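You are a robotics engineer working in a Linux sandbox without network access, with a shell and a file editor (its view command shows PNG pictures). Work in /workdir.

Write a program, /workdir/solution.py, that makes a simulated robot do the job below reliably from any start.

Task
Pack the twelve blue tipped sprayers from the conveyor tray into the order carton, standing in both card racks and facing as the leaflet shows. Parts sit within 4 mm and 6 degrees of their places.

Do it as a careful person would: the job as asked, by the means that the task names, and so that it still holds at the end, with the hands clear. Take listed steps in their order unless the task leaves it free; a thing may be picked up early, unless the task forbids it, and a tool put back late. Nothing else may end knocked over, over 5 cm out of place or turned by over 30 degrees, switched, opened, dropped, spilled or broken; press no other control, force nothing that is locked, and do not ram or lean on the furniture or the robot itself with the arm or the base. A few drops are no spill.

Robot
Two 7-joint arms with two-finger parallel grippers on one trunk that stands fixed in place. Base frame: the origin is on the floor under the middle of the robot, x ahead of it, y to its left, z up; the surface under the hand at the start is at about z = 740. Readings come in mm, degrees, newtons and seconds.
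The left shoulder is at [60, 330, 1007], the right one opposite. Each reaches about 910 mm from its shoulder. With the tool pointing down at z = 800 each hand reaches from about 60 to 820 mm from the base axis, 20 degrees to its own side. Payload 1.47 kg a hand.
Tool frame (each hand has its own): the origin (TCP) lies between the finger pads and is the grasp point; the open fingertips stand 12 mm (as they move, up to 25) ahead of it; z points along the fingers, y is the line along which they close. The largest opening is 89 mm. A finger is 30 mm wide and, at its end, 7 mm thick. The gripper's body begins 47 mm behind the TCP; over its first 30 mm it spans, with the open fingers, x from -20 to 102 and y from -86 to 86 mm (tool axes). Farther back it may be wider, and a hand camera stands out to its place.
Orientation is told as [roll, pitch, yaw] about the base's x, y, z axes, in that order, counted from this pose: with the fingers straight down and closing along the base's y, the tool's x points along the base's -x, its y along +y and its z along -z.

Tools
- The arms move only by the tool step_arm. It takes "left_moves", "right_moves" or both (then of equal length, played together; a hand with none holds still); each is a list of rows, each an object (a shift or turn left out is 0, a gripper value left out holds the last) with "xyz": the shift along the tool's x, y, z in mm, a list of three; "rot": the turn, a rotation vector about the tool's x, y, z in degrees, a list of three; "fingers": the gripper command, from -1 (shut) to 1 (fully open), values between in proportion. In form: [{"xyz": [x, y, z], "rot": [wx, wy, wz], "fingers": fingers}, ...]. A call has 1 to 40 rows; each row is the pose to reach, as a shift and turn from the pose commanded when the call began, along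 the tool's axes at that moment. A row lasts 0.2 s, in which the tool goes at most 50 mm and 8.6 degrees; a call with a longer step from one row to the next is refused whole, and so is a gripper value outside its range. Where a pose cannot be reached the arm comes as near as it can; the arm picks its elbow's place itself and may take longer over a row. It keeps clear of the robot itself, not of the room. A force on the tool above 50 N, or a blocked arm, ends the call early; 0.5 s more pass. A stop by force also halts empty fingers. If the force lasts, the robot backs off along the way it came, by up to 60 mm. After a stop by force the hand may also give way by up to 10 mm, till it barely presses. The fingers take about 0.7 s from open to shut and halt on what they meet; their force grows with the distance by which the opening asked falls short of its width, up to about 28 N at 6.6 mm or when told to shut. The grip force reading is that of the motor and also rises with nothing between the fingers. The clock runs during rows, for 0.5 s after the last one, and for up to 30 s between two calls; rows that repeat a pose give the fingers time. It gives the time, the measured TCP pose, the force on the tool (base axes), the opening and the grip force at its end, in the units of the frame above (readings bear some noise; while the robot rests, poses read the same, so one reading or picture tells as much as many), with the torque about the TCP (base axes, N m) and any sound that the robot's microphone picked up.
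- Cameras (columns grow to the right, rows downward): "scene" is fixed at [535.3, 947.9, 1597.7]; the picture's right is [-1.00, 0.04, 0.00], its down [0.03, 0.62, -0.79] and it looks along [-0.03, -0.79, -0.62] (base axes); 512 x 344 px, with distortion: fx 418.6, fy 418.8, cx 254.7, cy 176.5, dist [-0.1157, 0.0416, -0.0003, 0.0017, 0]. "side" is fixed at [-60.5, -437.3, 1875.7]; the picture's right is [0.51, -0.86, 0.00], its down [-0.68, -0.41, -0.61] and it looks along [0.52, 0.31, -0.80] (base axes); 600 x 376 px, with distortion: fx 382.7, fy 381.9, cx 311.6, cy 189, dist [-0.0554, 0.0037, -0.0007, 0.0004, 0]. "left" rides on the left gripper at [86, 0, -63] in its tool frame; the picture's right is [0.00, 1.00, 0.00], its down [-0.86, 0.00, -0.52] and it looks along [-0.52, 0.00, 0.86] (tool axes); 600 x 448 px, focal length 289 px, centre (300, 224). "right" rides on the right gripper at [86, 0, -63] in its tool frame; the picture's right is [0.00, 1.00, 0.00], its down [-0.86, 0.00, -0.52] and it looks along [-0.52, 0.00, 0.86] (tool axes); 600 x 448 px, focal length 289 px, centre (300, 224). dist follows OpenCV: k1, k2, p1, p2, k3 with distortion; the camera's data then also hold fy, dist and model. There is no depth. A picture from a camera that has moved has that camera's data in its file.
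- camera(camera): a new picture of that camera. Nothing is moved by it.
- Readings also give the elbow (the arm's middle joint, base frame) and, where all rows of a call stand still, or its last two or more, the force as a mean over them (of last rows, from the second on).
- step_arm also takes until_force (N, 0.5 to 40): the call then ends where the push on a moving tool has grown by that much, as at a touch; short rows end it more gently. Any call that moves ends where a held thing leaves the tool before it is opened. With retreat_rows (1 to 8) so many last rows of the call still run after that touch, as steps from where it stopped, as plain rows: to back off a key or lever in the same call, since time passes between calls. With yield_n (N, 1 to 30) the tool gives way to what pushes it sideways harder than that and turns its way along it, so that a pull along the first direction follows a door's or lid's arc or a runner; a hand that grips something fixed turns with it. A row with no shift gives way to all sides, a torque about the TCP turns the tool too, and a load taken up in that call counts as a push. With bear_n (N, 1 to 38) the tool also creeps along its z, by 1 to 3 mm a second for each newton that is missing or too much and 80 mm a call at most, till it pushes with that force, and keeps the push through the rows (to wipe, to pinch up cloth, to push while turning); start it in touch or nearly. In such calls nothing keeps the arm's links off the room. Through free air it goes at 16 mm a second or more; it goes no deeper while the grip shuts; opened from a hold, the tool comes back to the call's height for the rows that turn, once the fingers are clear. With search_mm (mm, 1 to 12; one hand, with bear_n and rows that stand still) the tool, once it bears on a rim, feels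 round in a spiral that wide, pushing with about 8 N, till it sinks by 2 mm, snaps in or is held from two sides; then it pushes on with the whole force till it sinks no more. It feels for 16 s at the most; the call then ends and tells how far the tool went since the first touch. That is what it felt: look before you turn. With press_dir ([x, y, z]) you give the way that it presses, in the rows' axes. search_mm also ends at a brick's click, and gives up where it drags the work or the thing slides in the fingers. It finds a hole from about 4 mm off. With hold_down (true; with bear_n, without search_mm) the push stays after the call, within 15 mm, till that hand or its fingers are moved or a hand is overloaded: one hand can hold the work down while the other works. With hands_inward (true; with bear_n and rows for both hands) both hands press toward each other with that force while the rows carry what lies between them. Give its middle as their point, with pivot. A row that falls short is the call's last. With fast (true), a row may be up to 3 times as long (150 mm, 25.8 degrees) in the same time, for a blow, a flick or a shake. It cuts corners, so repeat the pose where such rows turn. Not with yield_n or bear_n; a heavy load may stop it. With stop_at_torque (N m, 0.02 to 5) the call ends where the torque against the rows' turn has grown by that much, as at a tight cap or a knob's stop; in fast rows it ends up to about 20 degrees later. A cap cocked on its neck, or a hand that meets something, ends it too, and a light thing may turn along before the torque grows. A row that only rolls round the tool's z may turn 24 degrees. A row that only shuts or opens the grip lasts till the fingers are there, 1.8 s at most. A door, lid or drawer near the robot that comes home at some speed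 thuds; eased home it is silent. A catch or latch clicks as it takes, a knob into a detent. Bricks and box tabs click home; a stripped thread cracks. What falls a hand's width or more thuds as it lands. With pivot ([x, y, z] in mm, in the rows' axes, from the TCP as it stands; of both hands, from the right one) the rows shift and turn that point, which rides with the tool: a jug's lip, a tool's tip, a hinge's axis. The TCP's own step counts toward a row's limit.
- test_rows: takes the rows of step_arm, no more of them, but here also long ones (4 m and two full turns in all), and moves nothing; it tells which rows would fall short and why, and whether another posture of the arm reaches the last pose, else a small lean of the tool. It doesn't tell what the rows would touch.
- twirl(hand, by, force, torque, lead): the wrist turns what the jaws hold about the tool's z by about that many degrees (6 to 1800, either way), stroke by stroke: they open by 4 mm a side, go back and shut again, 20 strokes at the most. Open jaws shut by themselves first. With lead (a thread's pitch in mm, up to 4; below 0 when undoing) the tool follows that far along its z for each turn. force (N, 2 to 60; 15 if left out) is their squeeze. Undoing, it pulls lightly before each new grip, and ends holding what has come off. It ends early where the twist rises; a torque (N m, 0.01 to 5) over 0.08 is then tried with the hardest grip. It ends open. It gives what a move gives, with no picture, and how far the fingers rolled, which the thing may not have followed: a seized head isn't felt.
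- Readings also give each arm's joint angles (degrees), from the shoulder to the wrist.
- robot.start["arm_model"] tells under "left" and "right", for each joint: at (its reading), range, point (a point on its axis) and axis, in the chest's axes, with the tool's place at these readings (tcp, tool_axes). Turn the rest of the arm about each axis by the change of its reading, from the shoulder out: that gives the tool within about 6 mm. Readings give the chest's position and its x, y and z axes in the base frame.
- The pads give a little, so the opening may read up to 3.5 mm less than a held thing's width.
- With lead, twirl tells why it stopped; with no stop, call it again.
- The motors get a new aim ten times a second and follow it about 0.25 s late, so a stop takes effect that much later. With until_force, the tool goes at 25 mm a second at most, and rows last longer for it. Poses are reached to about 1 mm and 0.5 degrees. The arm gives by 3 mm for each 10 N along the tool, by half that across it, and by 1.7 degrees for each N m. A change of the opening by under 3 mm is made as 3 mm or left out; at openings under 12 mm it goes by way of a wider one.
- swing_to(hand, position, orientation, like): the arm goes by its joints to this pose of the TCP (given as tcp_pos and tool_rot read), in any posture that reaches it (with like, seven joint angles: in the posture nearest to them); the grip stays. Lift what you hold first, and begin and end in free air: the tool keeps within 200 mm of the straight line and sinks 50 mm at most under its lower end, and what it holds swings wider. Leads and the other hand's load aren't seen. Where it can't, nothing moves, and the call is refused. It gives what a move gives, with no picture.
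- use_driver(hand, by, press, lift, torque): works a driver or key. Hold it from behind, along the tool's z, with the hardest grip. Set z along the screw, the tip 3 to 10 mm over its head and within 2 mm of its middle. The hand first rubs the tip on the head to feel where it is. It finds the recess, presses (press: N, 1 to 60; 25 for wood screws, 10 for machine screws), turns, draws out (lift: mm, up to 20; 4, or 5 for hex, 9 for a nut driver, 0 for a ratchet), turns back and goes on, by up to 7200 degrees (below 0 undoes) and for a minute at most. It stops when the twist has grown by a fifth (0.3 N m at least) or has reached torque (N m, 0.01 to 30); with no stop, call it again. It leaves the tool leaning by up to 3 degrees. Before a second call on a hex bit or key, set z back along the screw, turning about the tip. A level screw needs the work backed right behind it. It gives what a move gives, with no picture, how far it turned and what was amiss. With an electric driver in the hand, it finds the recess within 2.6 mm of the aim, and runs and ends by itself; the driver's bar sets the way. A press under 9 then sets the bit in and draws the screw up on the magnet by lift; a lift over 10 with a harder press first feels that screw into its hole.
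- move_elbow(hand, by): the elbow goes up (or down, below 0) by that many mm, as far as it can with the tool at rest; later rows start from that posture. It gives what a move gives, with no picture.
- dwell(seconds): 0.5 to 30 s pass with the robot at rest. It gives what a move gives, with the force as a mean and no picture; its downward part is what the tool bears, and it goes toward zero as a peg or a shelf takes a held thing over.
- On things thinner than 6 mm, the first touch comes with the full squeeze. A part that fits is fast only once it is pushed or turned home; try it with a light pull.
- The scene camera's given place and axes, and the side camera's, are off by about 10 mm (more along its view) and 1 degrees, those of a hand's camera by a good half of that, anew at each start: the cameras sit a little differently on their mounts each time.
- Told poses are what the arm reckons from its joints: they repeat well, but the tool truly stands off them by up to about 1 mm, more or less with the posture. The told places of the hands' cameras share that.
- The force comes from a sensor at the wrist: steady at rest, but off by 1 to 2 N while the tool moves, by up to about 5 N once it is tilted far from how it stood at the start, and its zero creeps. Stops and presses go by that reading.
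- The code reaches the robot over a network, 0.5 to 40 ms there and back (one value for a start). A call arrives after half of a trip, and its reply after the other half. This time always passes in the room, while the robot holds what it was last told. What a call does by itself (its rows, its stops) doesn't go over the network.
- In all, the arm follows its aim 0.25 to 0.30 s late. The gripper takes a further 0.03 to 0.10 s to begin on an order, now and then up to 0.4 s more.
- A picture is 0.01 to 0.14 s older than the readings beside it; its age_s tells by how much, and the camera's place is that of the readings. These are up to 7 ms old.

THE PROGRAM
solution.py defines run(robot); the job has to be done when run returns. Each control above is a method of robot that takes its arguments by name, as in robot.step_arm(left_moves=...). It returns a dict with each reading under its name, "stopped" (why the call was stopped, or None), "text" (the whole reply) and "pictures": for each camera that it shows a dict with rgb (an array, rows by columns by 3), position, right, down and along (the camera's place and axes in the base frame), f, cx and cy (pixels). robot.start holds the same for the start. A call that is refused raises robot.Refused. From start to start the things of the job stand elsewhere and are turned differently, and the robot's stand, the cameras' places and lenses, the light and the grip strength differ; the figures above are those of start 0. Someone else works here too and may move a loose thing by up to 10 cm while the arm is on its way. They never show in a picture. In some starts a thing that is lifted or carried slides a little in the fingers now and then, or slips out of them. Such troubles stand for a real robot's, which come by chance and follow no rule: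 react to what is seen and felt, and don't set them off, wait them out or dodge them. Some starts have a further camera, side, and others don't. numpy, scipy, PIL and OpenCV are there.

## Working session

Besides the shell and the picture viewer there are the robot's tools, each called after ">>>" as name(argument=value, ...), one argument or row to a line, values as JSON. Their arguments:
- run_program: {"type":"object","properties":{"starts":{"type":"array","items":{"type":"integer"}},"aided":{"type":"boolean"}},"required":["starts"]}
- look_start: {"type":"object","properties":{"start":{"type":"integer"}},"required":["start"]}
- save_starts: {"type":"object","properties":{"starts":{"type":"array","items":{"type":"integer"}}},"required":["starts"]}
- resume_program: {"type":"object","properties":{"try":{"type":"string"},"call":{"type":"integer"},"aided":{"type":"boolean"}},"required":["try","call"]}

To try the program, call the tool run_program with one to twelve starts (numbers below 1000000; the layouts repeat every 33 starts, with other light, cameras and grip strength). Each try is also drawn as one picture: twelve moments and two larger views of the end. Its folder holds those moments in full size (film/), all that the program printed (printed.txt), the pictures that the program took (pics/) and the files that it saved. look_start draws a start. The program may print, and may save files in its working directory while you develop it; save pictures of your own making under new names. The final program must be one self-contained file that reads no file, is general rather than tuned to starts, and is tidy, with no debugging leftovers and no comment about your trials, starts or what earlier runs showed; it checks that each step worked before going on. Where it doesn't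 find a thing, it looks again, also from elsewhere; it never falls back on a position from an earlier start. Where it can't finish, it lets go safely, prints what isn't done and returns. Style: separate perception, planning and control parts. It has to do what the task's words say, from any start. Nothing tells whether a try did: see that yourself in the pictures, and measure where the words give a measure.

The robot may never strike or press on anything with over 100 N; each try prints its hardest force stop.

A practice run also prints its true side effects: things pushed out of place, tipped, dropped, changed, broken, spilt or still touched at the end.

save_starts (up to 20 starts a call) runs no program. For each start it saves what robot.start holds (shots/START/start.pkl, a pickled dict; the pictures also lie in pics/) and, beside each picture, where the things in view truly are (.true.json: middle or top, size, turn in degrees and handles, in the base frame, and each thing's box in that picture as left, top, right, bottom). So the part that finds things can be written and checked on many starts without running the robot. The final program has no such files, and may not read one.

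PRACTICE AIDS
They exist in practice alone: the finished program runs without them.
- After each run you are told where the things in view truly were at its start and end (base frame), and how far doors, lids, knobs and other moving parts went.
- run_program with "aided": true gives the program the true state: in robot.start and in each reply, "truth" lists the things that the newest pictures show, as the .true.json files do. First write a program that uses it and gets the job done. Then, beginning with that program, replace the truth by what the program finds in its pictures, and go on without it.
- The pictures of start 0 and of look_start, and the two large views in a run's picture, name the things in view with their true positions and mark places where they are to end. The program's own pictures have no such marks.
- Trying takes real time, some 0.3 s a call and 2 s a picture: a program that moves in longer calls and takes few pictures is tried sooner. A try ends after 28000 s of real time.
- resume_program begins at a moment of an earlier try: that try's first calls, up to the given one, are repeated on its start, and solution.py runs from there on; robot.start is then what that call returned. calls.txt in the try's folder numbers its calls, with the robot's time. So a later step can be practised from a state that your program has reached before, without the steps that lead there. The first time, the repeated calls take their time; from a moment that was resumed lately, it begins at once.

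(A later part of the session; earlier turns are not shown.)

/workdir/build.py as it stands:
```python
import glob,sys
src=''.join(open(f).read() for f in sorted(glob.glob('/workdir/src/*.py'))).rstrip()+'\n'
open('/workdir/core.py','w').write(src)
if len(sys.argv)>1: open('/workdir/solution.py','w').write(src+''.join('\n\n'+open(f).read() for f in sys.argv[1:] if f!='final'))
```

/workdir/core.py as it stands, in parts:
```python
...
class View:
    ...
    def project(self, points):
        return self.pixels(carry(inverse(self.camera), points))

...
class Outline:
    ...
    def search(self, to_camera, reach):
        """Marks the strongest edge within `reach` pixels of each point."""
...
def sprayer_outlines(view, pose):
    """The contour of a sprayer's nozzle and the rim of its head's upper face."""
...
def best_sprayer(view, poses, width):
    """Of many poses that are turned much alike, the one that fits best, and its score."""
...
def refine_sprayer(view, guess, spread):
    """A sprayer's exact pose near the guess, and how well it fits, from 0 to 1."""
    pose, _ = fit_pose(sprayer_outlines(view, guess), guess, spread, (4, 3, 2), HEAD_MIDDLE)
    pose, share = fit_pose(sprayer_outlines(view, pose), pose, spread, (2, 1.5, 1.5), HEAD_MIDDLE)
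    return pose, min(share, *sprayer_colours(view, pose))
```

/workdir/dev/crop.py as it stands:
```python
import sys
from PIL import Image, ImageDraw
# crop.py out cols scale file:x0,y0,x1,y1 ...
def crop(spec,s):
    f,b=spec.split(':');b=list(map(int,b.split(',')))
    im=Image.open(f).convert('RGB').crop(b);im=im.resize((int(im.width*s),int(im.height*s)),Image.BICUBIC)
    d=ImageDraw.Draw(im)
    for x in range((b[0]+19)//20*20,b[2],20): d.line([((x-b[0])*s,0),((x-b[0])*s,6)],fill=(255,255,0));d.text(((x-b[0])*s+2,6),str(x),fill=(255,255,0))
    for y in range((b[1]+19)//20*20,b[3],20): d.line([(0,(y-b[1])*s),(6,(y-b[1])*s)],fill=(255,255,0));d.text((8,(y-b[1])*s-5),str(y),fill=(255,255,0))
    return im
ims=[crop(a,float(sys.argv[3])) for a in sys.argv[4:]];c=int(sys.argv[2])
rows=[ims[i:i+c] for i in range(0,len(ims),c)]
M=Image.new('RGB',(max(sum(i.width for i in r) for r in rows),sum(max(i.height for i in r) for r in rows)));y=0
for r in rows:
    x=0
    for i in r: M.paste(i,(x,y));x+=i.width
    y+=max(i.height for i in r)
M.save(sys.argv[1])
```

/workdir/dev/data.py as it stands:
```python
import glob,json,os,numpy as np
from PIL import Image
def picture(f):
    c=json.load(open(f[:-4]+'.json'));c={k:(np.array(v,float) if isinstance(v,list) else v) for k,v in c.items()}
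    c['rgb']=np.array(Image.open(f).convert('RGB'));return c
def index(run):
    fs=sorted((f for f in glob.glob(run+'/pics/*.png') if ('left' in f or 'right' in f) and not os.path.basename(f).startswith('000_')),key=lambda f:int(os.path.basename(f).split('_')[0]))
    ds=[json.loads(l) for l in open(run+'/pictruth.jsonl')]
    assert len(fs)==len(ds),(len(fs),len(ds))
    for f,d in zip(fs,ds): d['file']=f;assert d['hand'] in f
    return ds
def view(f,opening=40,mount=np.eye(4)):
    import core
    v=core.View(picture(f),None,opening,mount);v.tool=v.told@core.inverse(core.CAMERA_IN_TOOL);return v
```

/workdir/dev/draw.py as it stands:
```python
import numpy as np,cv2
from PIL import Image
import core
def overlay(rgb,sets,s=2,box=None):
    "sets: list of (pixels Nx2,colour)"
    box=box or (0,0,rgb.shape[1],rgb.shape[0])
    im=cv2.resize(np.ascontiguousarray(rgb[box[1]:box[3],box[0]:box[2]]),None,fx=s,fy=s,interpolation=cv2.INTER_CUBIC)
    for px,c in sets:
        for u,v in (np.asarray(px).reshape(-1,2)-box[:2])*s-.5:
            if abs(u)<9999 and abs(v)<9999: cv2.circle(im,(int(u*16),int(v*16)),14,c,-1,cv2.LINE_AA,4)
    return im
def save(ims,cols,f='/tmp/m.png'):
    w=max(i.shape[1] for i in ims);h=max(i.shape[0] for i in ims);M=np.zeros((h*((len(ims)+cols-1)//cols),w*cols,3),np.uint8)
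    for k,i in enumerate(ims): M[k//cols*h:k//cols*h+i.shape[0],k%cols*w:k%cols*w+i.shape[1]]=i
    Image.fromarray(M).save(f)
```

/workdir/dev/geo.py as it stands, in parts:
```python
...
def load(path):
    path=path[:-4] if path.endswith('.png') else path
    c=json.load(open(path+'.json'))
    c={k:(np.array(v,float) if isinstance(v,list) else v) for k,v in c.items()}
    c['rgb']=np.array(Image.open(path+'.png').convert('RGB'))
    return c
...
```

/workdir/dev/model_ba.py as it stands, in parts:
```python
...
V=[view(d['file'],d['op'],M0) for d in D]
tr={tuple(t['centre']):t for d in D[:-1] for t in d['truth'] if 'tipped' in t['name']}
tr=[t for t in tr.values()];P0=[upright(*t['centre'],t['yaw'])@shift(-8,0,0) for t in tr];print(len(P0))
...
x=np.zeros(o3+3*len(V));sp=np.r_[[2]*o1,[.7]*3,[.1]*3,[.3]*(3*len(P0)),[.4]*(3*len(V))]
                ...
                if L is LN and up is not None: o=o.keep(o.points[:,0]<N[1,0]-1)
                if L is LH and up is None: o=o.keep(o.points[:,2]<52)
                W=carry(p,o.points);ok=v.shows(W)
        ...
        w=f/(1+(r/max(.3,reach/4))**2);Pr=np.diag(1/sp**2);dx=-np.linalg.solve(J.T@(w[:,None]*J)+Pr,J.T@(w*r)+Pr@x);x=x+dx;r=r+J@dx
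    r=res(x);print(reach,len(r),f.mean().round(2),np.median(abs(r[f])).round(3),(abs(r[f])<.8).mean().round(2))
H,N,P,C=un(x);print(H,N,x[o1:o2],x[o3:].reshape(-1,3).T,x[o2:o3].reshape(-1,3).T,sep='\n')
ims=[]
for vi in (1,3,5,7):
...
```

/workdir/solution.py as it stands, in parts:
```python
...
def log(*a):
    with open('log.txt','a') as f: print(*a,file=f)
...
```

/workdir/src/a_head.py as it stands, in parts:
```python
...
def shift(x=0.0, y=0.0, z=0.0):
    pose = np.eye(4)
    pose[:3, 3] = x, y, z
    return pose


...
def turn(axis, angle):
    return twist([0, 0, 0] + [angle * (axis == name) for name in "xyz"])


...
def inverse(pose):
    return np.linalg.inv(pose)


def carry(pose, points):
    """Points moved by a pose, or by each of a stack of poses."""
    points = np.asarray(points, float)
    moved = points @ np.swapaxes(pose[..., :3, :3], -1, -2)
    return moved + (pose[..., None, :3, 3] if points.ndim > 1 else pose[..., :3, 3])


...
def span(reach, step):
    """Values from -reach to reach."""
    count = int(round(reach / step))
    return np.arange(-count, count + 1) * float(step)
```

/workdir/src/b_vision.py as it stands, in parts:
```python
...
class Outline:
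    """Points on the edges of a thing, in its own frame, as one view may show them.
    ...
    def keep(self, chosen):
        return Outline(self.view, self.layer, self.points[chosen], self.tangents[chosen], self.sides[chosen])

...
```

View /tmp/m.png

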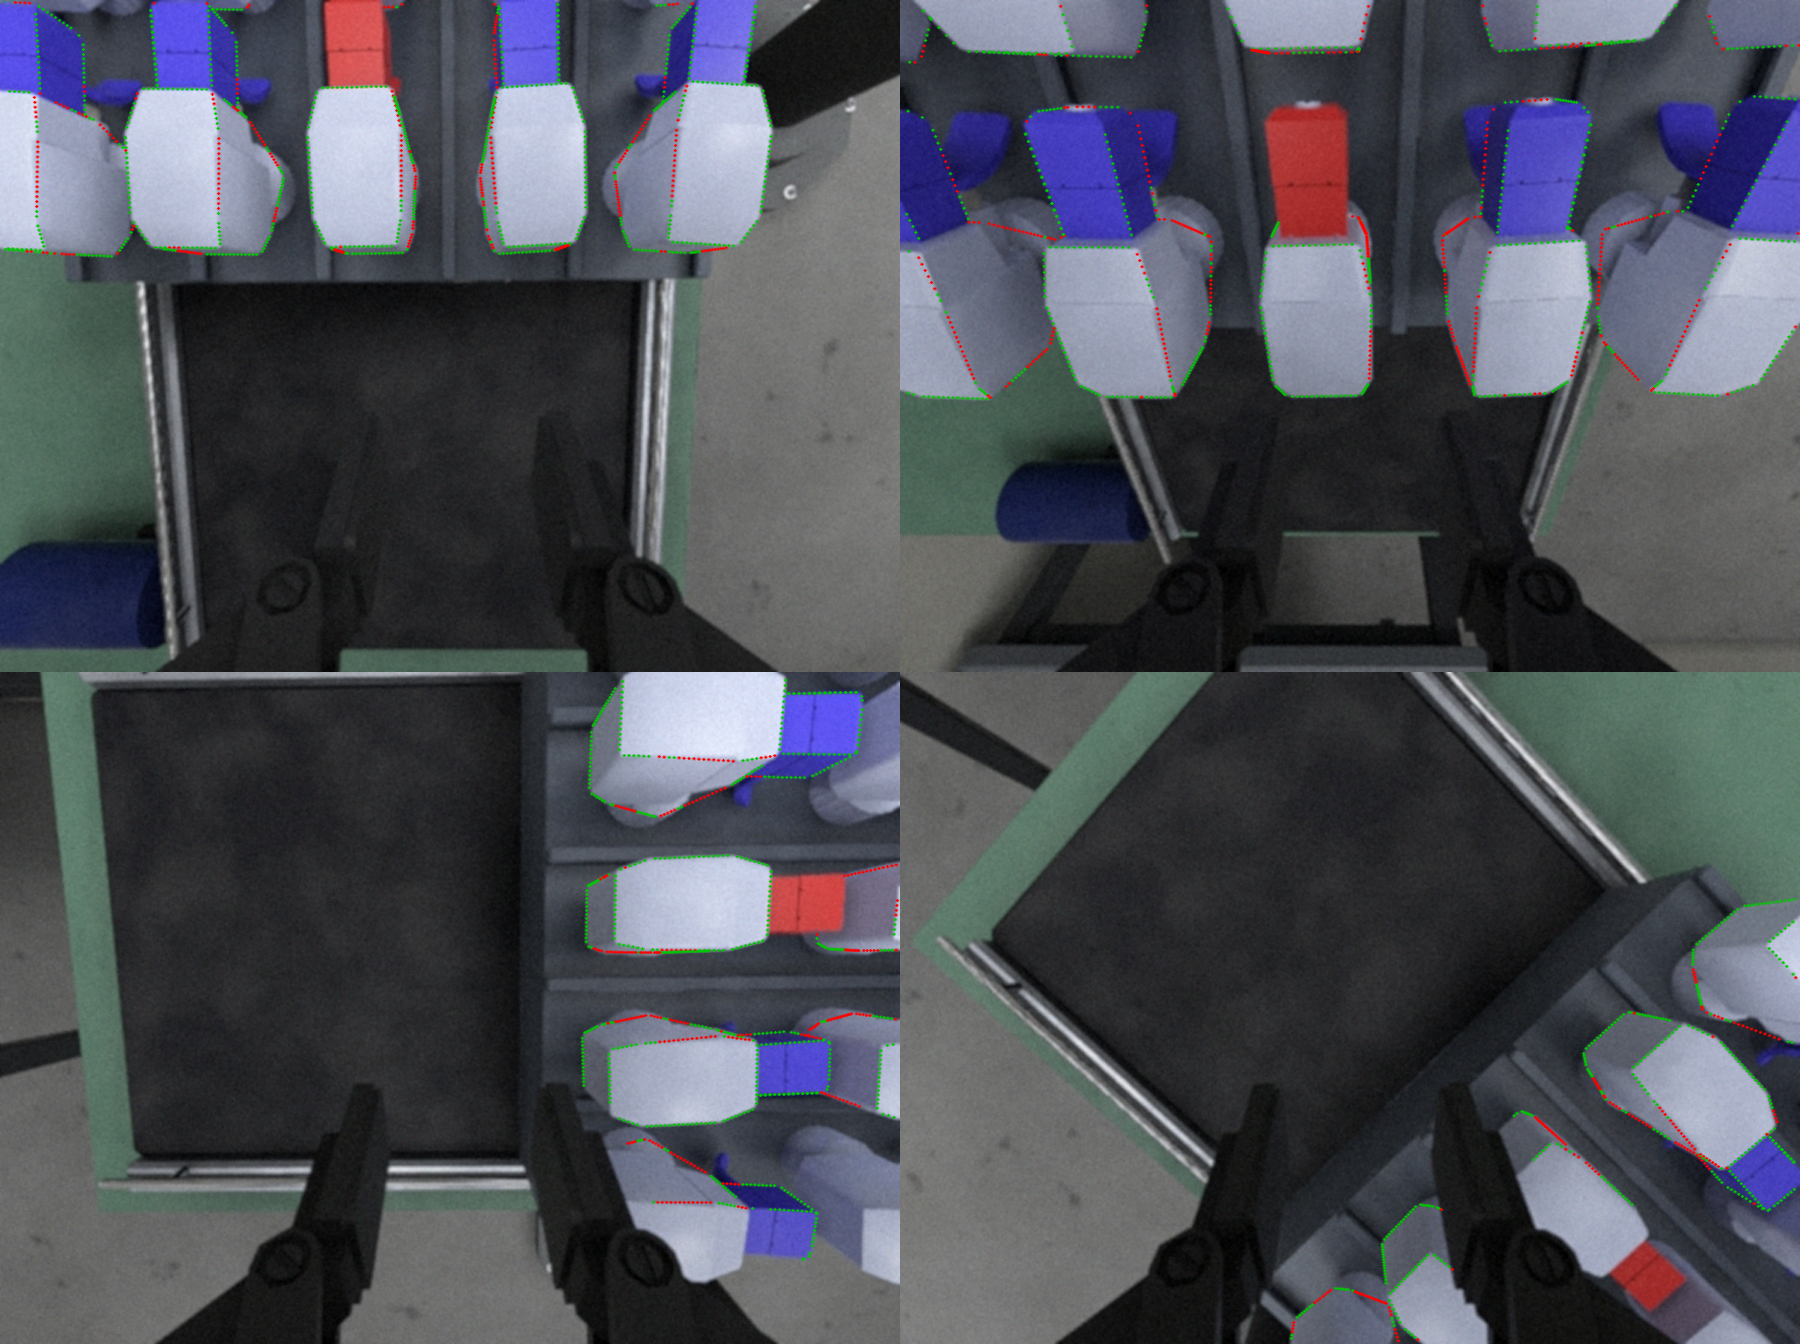

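```bash
cd /workdir; python - <<'E'
s=open('dev/model_ba.py').read()
s=s.replace("tr={tuple","""g=float(sys.argv[1])
for v,d in zip(V,D):
    a=cv2.GaussianBlur((picture(d['file'])['rgb'].astype(np.float32)/255)**g,(0,0),.6);v.layers['colour']=a;v.layers['blue']=a[...,2]-a[...,:2].mean(2)
Outline.WEAKEST={'colour':.04,'blue':.04}
tr={tuple""").replace("o=o.keep(o.points[:,2]<52)","o=o.keep((o.points[:,2]<52)&((o.points[:,0]<-17)|(o.points[:,2]>36)))").replace("print(reach,","reach<2 and print(reach,")
s=s.replace("print(H,N,x[o1:o2],x[o3:].reshape(-1,3).T,x[o2:o3].reshape(-1,3).T,sep='\\n')","print(H.ravel(),N.ravel(),x[o1:o2],sep='\\n')")
open('dev/model_ba.py','w').write(s)
E
for g in 1 1.5 2.2; do python dev/model_ba.py $g; done; python - <<'E'
import sys; sys.path[:0]=['.','dev']
from data import *
D=index('runs/011_start14');a=picture(D[-2]['file'])['rgb'];print(D[-2]['file'],a[230:250].mean(0)[280:304].round().astype(int).T)
for s in (3,9):
  D=index(f'runs/010_start{s}');d=[d for d in D if d['tag']=='grip'][0];a=picture(d['file'])['rgb'];print(d['file'],a[200:215].mean(0)[270:300].round().astype(int).T)
E
```

```text
14
1.5 10358 0.91 0.281 0.86
1.5 10363 0.9 0.279 0.86
[-30.17  11.02  28.44  57.45 -21.63  13.51  23.39  62.09   3.28  14.17  22.06  60.87  17.25  11.19  33.    58.01]
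[17.25  8.57 36.49 53.08 43.52  8.93 36.12 53.48 46.18  6.64 36.78 51.33]
[-0.08 -0.36  0.67 -0.   -0.05 -0.14]
14
1.5 10341 0.9 0.251 0.87
1.5 10361 0.9 0.247 0.87
[-30.12  11.03  28.46  57.44 -21.58  13.42  23.35  62.1    3.31  14.1   22.25  60.86  17.21  11.11  33.    57.98]
[17.21  8.51 36.32 53.08 43.49  8.84 36.05 53.44 46.17  6.45 36.85 51.2 ]
[-0.07 -0.36  0.66 -0.   -0.06 -0.14]
14
1.5 10163 0.89 0.238 0.87
1.5 10343 0.89 0.238 0.88
[-30.06  11.05  28.5   57.43 -21.46  13.32  23.27  62.17   3.42  13.99  22.46  60.86  17.15  11.01  33.    57.96]
[17.15  8.41 36.11 53.05 43.5   8.74 36.02 53.4  46.13  6.18 36.9  51.06]
[-0.05 -0.38  0.64 -0.01 -0.06 -0.14]
runs/011_start14/pics/051_left.png [[ 49  52  60  66  70  71  72  71  70  70  71  70  69  66  66  68  70  70
   69  70  70  70  70  70]
 [ 53  54  59  63  64  64  65  64  64  64  64  63  62  60  60  61  63  63
   63  63  63  63  64  64]
 [ 72  95 128 161 180 188 191 191 190 190 190 190 188 184 183 185 187 189
  189 189 188 188 188 188]]
runs/010_start3/pics/076_left.png [[ 98  97  97  95  95  94  94  95  94  93  94  93  93  93  93  93  93  93
   93  93  92  92  92  92  91  91  90  91  91  91]
 [ 97  95  93  91  90  90  90  90  89  89  89  89  88  88  88  88  89  88
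   88  88  88  88  87  87  86  86  86  86  86  86]
 [225 233 241 245 248 249 249 250 250 250 250 250 250 250 250 250 250 250
  249 249 249 249 249 249 249 248 248 249 249 249]]
runs/010_start9/pics/072_left.png [[114 118 121 124 127 127 127 128 129 127 124 125 125 124 123 122 122 121
  120 128 134 134 133 133 133 132 132 132 132 131]
 [119 122 125 129 131 131 132 133 134 131 129 129 129 128 127 127 126 125
  122 126 127 124 123 123 123 122 122 121 121 121]
 [130 133 136 139 142 142 142 144 145 143 141 141 142 141 140 141 141 146
  165 203 232 243 246 247 247 246 246 246 246 246]]
```

```bash
cd /workdir; python - <<'E'
import re
s=open('src/a_head.py').read()
s=re.sub(r"HEAD = np.array.*\nNOZZLE = .*\n","HEAD = np.array([[-30.1, 11.0, 28.5, 57.6], [-21.6, 13.4, 23.4, 62.2],\n                 [3.3, 14.1, 23.0, 61.0], [17.2, 11.1, 33.0, 58.1]])\nNOZZLE = np.array([[17.2, 8.5, 36.4, 53.2], [43.5, 8.8, 36.2, 53.5], [46.2, 6.5, 37.5, 51.3]])\n",s)
open('src/a_head.py','w').write(s)
E
python build.py; cat > dev/t_hand.py <<'E'
import sys,time; sys.path[:0]=['.','dev']
from core import *; from data import *; import draw
np.set_printoptions(precision=1,suppress=True,linewidth=170)
g=float(sys.argv[1])
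def vw(d):
    v=view(d['file'],28)
    a=cv2.GaussianBlur((picture(d['file'])['rgb'].astype(np.float32)/255)**g,(0,0),.6);v.layers['colour']=a;v.layers['blue']=a[...,2]-a[...,:2].mean(2)
    v.opening=50;return v
GR=shift(-7,0,58)@turn('y',-25)@np.diag([1,-1,-1,1.])
ims=[];Z=[]
for s in range(3,11):
    D=index(f'runs/010_start{s}');ref={}
    for k,d in enumerate(D):
        if d['tag']!='hover': continue
        d0=D[k-1] if D[k-1]['tag']=='grip' else [e for e in D[:k] if e['tag']=='grip'][-1]
        v0,v=vw(d0),vw(d);n=v0.tool@inverse(GR)
        p,_=best_sprayer(v0,np.array([n@shift(a,b,c) for a in span(10,1) for b in span(10,1) for c in span(12,3)]),2)
        p0,q0=refine_sprayer(v0,p,(5,5,5,1,2,1));n=v.tool@inverse(v0.tool)@p0
        p,_=best_sprayer(v,np.array([n@shift(a,0,55-c)@turn('y',t)@shift(0,0,-55) for a in span(6,1) for c in range(-2,16,2) for t in span(9,3)]),2)
        p,q=refine_sprayer(v,p,(4,0.1,4,0.1,4,0.1));e=inverse(n)@p
        def rel(d): 
            t=min((t for t in d['truth'] if 'blue' in t['name']),key=lambda t:np.linalg.norm(np.array(t['centre'])-d['p']));return np.array(d['R']).T@(np.array(t['centre'])-d['p']),t['tilt']
        (r0,_),(r,tl)=rel(d0),rel(d);tr=GR[:3,:3]@(r-r0);th=np.degrees(np.arctan2(e[0,2],e[2,2]));c=carry(e,[8,0,0])-[8,0,0]
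        if np.linalg.norm(tr)<2.5: Z.append([c[0],c[2],th])
        if len(sys.argv)>2: print(s,d['hand'][0],'q %.2f %.2f'%(q0,q),'est',c,'pitch %.1f'%th,'head',carry(e,[-5,0,55])-[-5,0,55],'truth',tr,tl)
        if len(ims)<12 and k%3==0: ims.append(draw.overlay(picture(d['file'])['rgb'],[(v.project(carry(p,o.points)),(0,255,0)) for o in sprayer_outlines(v,p)],2.5,(245,165,365,420)))
Z=np.array(Z);print(len(Z),np.round(Z.mean(0),2).tolist(),np.round(Z.std(0),2).tolist())
draw.save(ims,6)
E
python dev/t_hand.py 1;python dev/t_hand.py 2.2; python dev/t_hand.py 1.5 v
```

```text
3 [-0.22, -0.19, 0.07] [0.14, 0.14, 0.14]
3 [2.83, 0.22, -2.77] [5.02, 0.64, 4.91]
3 l q 0.79 0.71 est [-1.5  0.1 -3.6] pitch 2.3 head [ 0.8  0.1 -3.1] truth [-2.  -0.6 -4.1] 2
3 l q 0.78 0.85 est [-2.2  0.1 -7.7] pitch 3.5 head [ 1.1  0.1 -7. ] truth [-2.5  0.3 -8.5] 4
3 l q 0.80 0.70 est [-1.2 -0.  -5.3] pitch 2.1 head [ 0.9 -0.  -4.9] truth [-2.3  0.2 -5.8] 2
5 l q 0.83 0.84 est [-0.   0.  -0.1] pitch -0.1 head [-0.1  0.1 -0.2] truth [-1.2  0.  -1. ] 0
5 l q 0.81 0.87 est [-1.2  0.  -4.2] pitch 1.7 head [ 0.4 -0.  -3.8] truth [-2.   0.1 -5.2] 2
5 l q 0.84 0.83 est [-1.4 -0.  -4.6] pitch 2.0 head [ 0.5  0.  -4.2] truth [-1.8 -0.3 -5.2] 2
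5 l q 0.79 0.79 est [-1.8  0.1 -6.7] pitch 2.9 head [ 1.   0.  -6.1] truth [-1.7  0.6 -6.9] 3
5 l q 0.79 0.79 est [-1.6  0.  -7.1] pitch 2.8 head [ 1.1 -0.1 -6.5] truth [-3.   0.2 -7.7] 3
6 l q 0.75 0.66 est [ 1.2  0.  -1.7] pitch -1.8 head [-0.5 -0.  -2.1] truth [-2.5 -0.7 -1. ] 1
6 l q 0.78 0.72 est [-1.8  0.1 -5.6] pitch 2.5 head [ 0.6  0.1 -5.1] truth [-3.8 -0.1 -6.3] 3
7 l q 0.75 0.78 est [ 0.2 -0.  -0.1] pitch -0.3 head [-0.1 -0.1 -0.2] truth [3.1 0.  0.1] 0
7 l q 0.79 0.77 est [-0.2 -0.  -0.1] pitch 0.1 head [-0.1 -0.  -0.1] truth [ 2.7 -2.   0.2] 1
8 l q 0.75 0.72 est [-0.2 -0.  -0.1] pitch 0.1 head [-0.1 -0.  -0. ] truth [ 0.8 -0.   0.9] 0
8 r q 0.76 0.74 est [0. 0. 0.] pitch 0.0 head [0.  0.1 0. ] truth [2.6 0.4 1.6] 0
9 l q 0.75 0.56 est [ 7.2 -0.1 -3.5] pitch -8.0 head [-0.2 -0.1 -5.8] truth [ 1.   0.5 -0.1] 0
9 l q 0.78 0.75 est [-1.8  0.2 -5.5] pitch 2.7 head [ 0.7  0.1 -4.9] truth [-1.3  0.4 -5.5] 3
9 r q 0.75 0.77 est [-1.1 -0.  -3.5] pitch 1.8 head [ 0.6 -0.  -3.1] truth [-0.6  0.4 -3.3] 5
9 r q 0.78 0.71 est [-1.4  0.1 -4.9] pitch 2.4 head [ 0.9  0.  -4.4] truth [-0.1 -0.  -5.8] 3
9 l q 0.78 0.81 est [-0.8  0.1 -4.3] pitch 1.5 head [ 0.6 -0.  -4. ] truth [-0.8  0.9 -5. ] 2
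9 r q 0.64 0.71 est [-10.7  -0.2  -2.5] pitch 9.7 head [-1.2 -0.2 -1.1] truth [-0.3 -0.  -5. ] 3
9 l q 0.80 0.79 est [-1.2  0.  -2.9] pitch 1.8 head [ 0.5  0.  -2.6] truth [-1.5 -0.1 -2.7] 2
9 l q 0.78 0.74 est [-2.   0.  -4.8] pitch 2.7 head [ 0.6 -0.1 -4.3] truth [-1.9  1.1 -5.2] 1
3 [2.33, -1.22, -2.66] [3.47, 1.6, 3.75]
```

View /tmp/m.png

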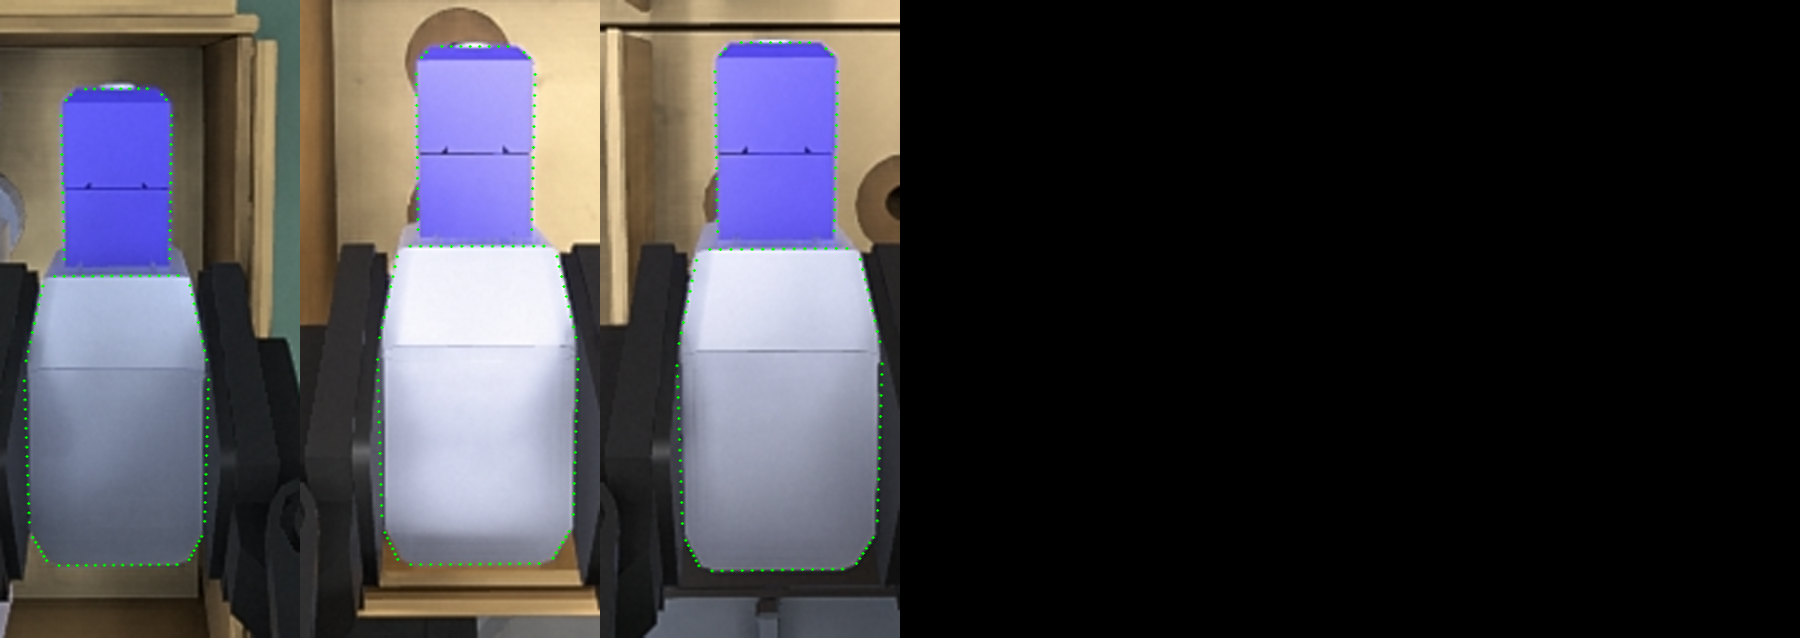

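```bash
cd /workdir
python - <<'E'
import re,glob
for s in (3,4,5,7,8,9,10):
    L=open(f'runs/010_start{s}/log.txt').read().split('\n');cx=float([l for l in L if l.startswith('carton')][0].split()[1]);o=[]
    for i,l in enumerate(L):
        m=re.match(r'. grip 36 -> \[(.*?),.*?, (.*?)\] F \[(.*?),.*op (\S+)',l)
        if m and abs(float(m[1])-cx)>120:
            p=re.search(r'-> \[(.*?),.*F \[(.*?),',L[i-2]);o.append('%.1f(%s)>%.1f z%.0f F%s op%s'%(float(p[1])-cx,p[2],float(m[1])-cx,float(m[2]),m[3],m[4]))
    print(s,' | '.join(o))
E
python tools_sum.py | cut -c1-150 | head -22
```

```text
3 
4 
5 
7 
8 
9 
10 
== 0 ['scene', 'right', 'left', 'side'] [338.3, 617.9, 1120.3] [431.3, -167.9, 1070.2] [-0.0, 0.1, 1007.0] [ 535.3  947.9 1597.7]
    card rack [626.0, -359.0, 809.0] [94.0, 316.0, 138.0] -96.0 None None None
    card rack [635.0, -612.0, 809.0] [94.0, 316.0, 138.0] -134.0 None None None
    order carton near flap [462.0, -150.0, 837.0] None None [469.0, -150.0, 885.0] [0.0, -1.0, 0.0] 172.0
    order carton right flap [635.0, -260.0, 842.0] None None [635.0, -253.0, 890.0] [1.0, 0.0, 0.0] 172.0
    12 {'blue tipped short sprayer'} {(76.0, 31.0, 125.0)} [512.  83. 850.] [734. 259. 850.] [-94.0, -87.0, -91.0, -93.0, -88.0, -90.0, -92.0, -94.0, 
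== 1 ['scene', 'right', 'left', 'side'] [269.6, 671.3, 1061.0] [462.4, -22.9, 1094.7] [0.1, 0.1, 1006.9] [ 324.3  788.9 1802.2]
    card rack [620.0, -228.0, 809.0] [94.0, 316.0, 138.0] -86.0 None None None
    card rack [561.0, -444.0, 809.0] [94.0, 316.0, 138.0] -109.0 None None None
    order carton near flap [412.0, 0.0, 837.0] None None [419.0, 0.0, 885.0] [0.0, -1.0, 0.0] 172.0
    order carton right flap [585.0, -110.0, 842.0] None None [585.0, -103.0, 890.0] [1.0, 0.0, 0.0] 172.0
    12 {'blue tipped short sprayer'} {(76.0, 31.0, 125.0)} [464. 215. 850.] [686. 389. 850.] [-94.0, -87.0, -91.0, -93.0, -88.0, -90.0, -92.0, -94.0, 
== 2 ['scene', 'right', 'left', 'side'] [453.0, 665.3, 1025.9] [344.8, -186.1, 1152.9] [-0.1, -0.1, 1007.0] [  82.6  600.5 1801.7]
    card rack [665.0, -406.0, 809.0] [94.0, 316.0, 138.0] -85.0 None None None
    card rack [710.0, -587.0, 809.0] [94.0, 316.0, 138.0] 105.0 None None None
    order carton near flap [412.0, -200.0, 837.0] None None [419.0, -200.0, 885.0] [0.0, -1.0, 0.0] 172.0
    order carton left flap [585.0, -90.0, 842.0] None None [585.0, -97.0, 890.0] [-1.0, 0.0, 0.0] 172.0
    12 {'blue tipped short sprayer'} {(76.0, 31.0, 125.0)} [464.  15. 850.] [686. 189. 850.] [-94.0, -87.0, -91.0, -93.0, -88.0, -90.0, -92.0, -94.0, 
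== 3 ['scene', 'right', 'left', 'side'] [317.1, 636.9, 1113.8] [434.0, -160.8, 1047.9] [-0.3, -0.0, 1007.0] [  90.6  698.8 2216.1]
    card rack [624.0, -288.0, 809.0] [94.0, 316.0, 138.0] -98.0 None None None
    card rack [582.0, -582.0, 809.0] [94.0, 316.0, 138.0] 133.0 None None None
    order carton near flap [412.0, -100.0, 837.0] None None [419.0, -100.0, 885.0] [0.0, -1.0, 0.0] 172.0
```

```bash
cd /workdir; python - <<'E'
import re,glob,json
for s in (3,4,5,7,8,9,10):
    L=open(f'runs/010_start{s}/log.txt').read().split('\n');cx=float([l for l in L if l.startswith('carton')][0].split()[1]);o=[]
    for i,l in enumerate(L):
        m=re.match(r'. grip 36 +-> \[(.*?),.*?, (.*?)\] F \[(.*?),.*op (\S+)',l)
        if m and abs(float(m[1])-cx)>120:
            p=re.search(r'-> \[(.*?),.*F \[(.*?),',L[i-2]);o.append('%.1f(%s)>%.1f z%.0f F%s op%s'%(float(p[1])-cx,p[2],float(m[1])-cx,float(m[2]),m[3],m[4]))
    print(s,' | '.join(o))
for k in range(20):
    T=[t for f in glob.glob(f'shots/{k}/pics/*.true.json') for t in (lambda j:j if isinstance(j,list) else j.get('things',j.get('truth')))(json.load(open(f)))]
    f=[t for t in T if 'near flap' in t['name']];b=[t['centre'] for t in T if 'blue' in t['name']]
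    print(k,(int(f[0]['pivot'][0]+166),int(f[0]['pivot'][1])) if f else None,int(max(c[0] for c in b)),int(min(c[1] for c in b)),end=' | ')
E
```

```text
3 131.2(-0.7)>129.5 z877 F-5.6 op35.2 | 131.4(-0.8)>129.8 z878 F-5.7 op35.2 | -131.2(0.1)>-131.6 z900 F-0.4 op36.0 | -130.4(-0.2)>-129.1 z876 F2.6 op35.2
4 130.8(0.4)>129.5 z877 F-4.6 op34.7 | 131.4(0.1)>129.8 z877 F-4.9 op34.7 | -131.2(0.0)>-129.0 z875 F3.0 op35.3 | -131.2(-0.5)>-129.0 z877 F3.4 op35.3
5 132.3(-0.4)>130.4 z874 F-4.9 op34.8 | 130.3(-0.1)>129.5 z878 F-2.9 op35.3 | -132.1(0.1)>-131.9 z900 F2.2 op35.5 | -130.1(0.2)>-129.1 z875 F2.7 op35.3
7 131.7(0.1)>129.9 z875 F-4.3 op34.9 | 130.7(-0.2)>129.5 z877 F-4.6 op35.3 | -131.4(-0.8)>-130.5 z875 F-1.0 op36.0 | -131.2(-1.5)>-130.8 z879 F0.7 op35.6
8 130.8(0.0)>129.6 z873 F-3.5 op35.3 | 129.1(0.0)>129.1 z877 F-0.3 op36.0 | -132.9(0.7)>-129.8 z876 F4.5 op34.6 | -131.0(-0.3)>-129.5 z877 F2.4 op35.3
9 -133.1(-0.3)>-130.2 z886 F4.2 op34.8 | -131.1(0.1)>-129.8 z881 F3.0 op35.2
10 -131.0(0.0)>-129.0 z878 F3.6 op35.2 | -131.3(-0.1)>-129.2 z882 F4.2 op34.8
0 (635, -150) 734 83 | 1 (585, 0) 686 215 | 2 (585, -200) 686 15 | 3 (585, -100) 686 115 | 4 (585, -50) 686 168 | 5 (585, -200) 686 15 | 6 (585, -200) 688 62 | 7 (535, 0) 635 215 | 8 (585, -150) 686 65 | 9 (685, -100) 786 115 | 10 (685, -50) 786 165 | 11 None 685 165 | 12 None 686 65 | 13 (585, -150) 686 65 | 14 (685, -50) 786 165 | 15 (585, -50) 686 165 | 16 None 686 115 | 17 None 636 165 | 18 (635, -150) 736 65 | 19 (685, -100) 786 115 | 
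```

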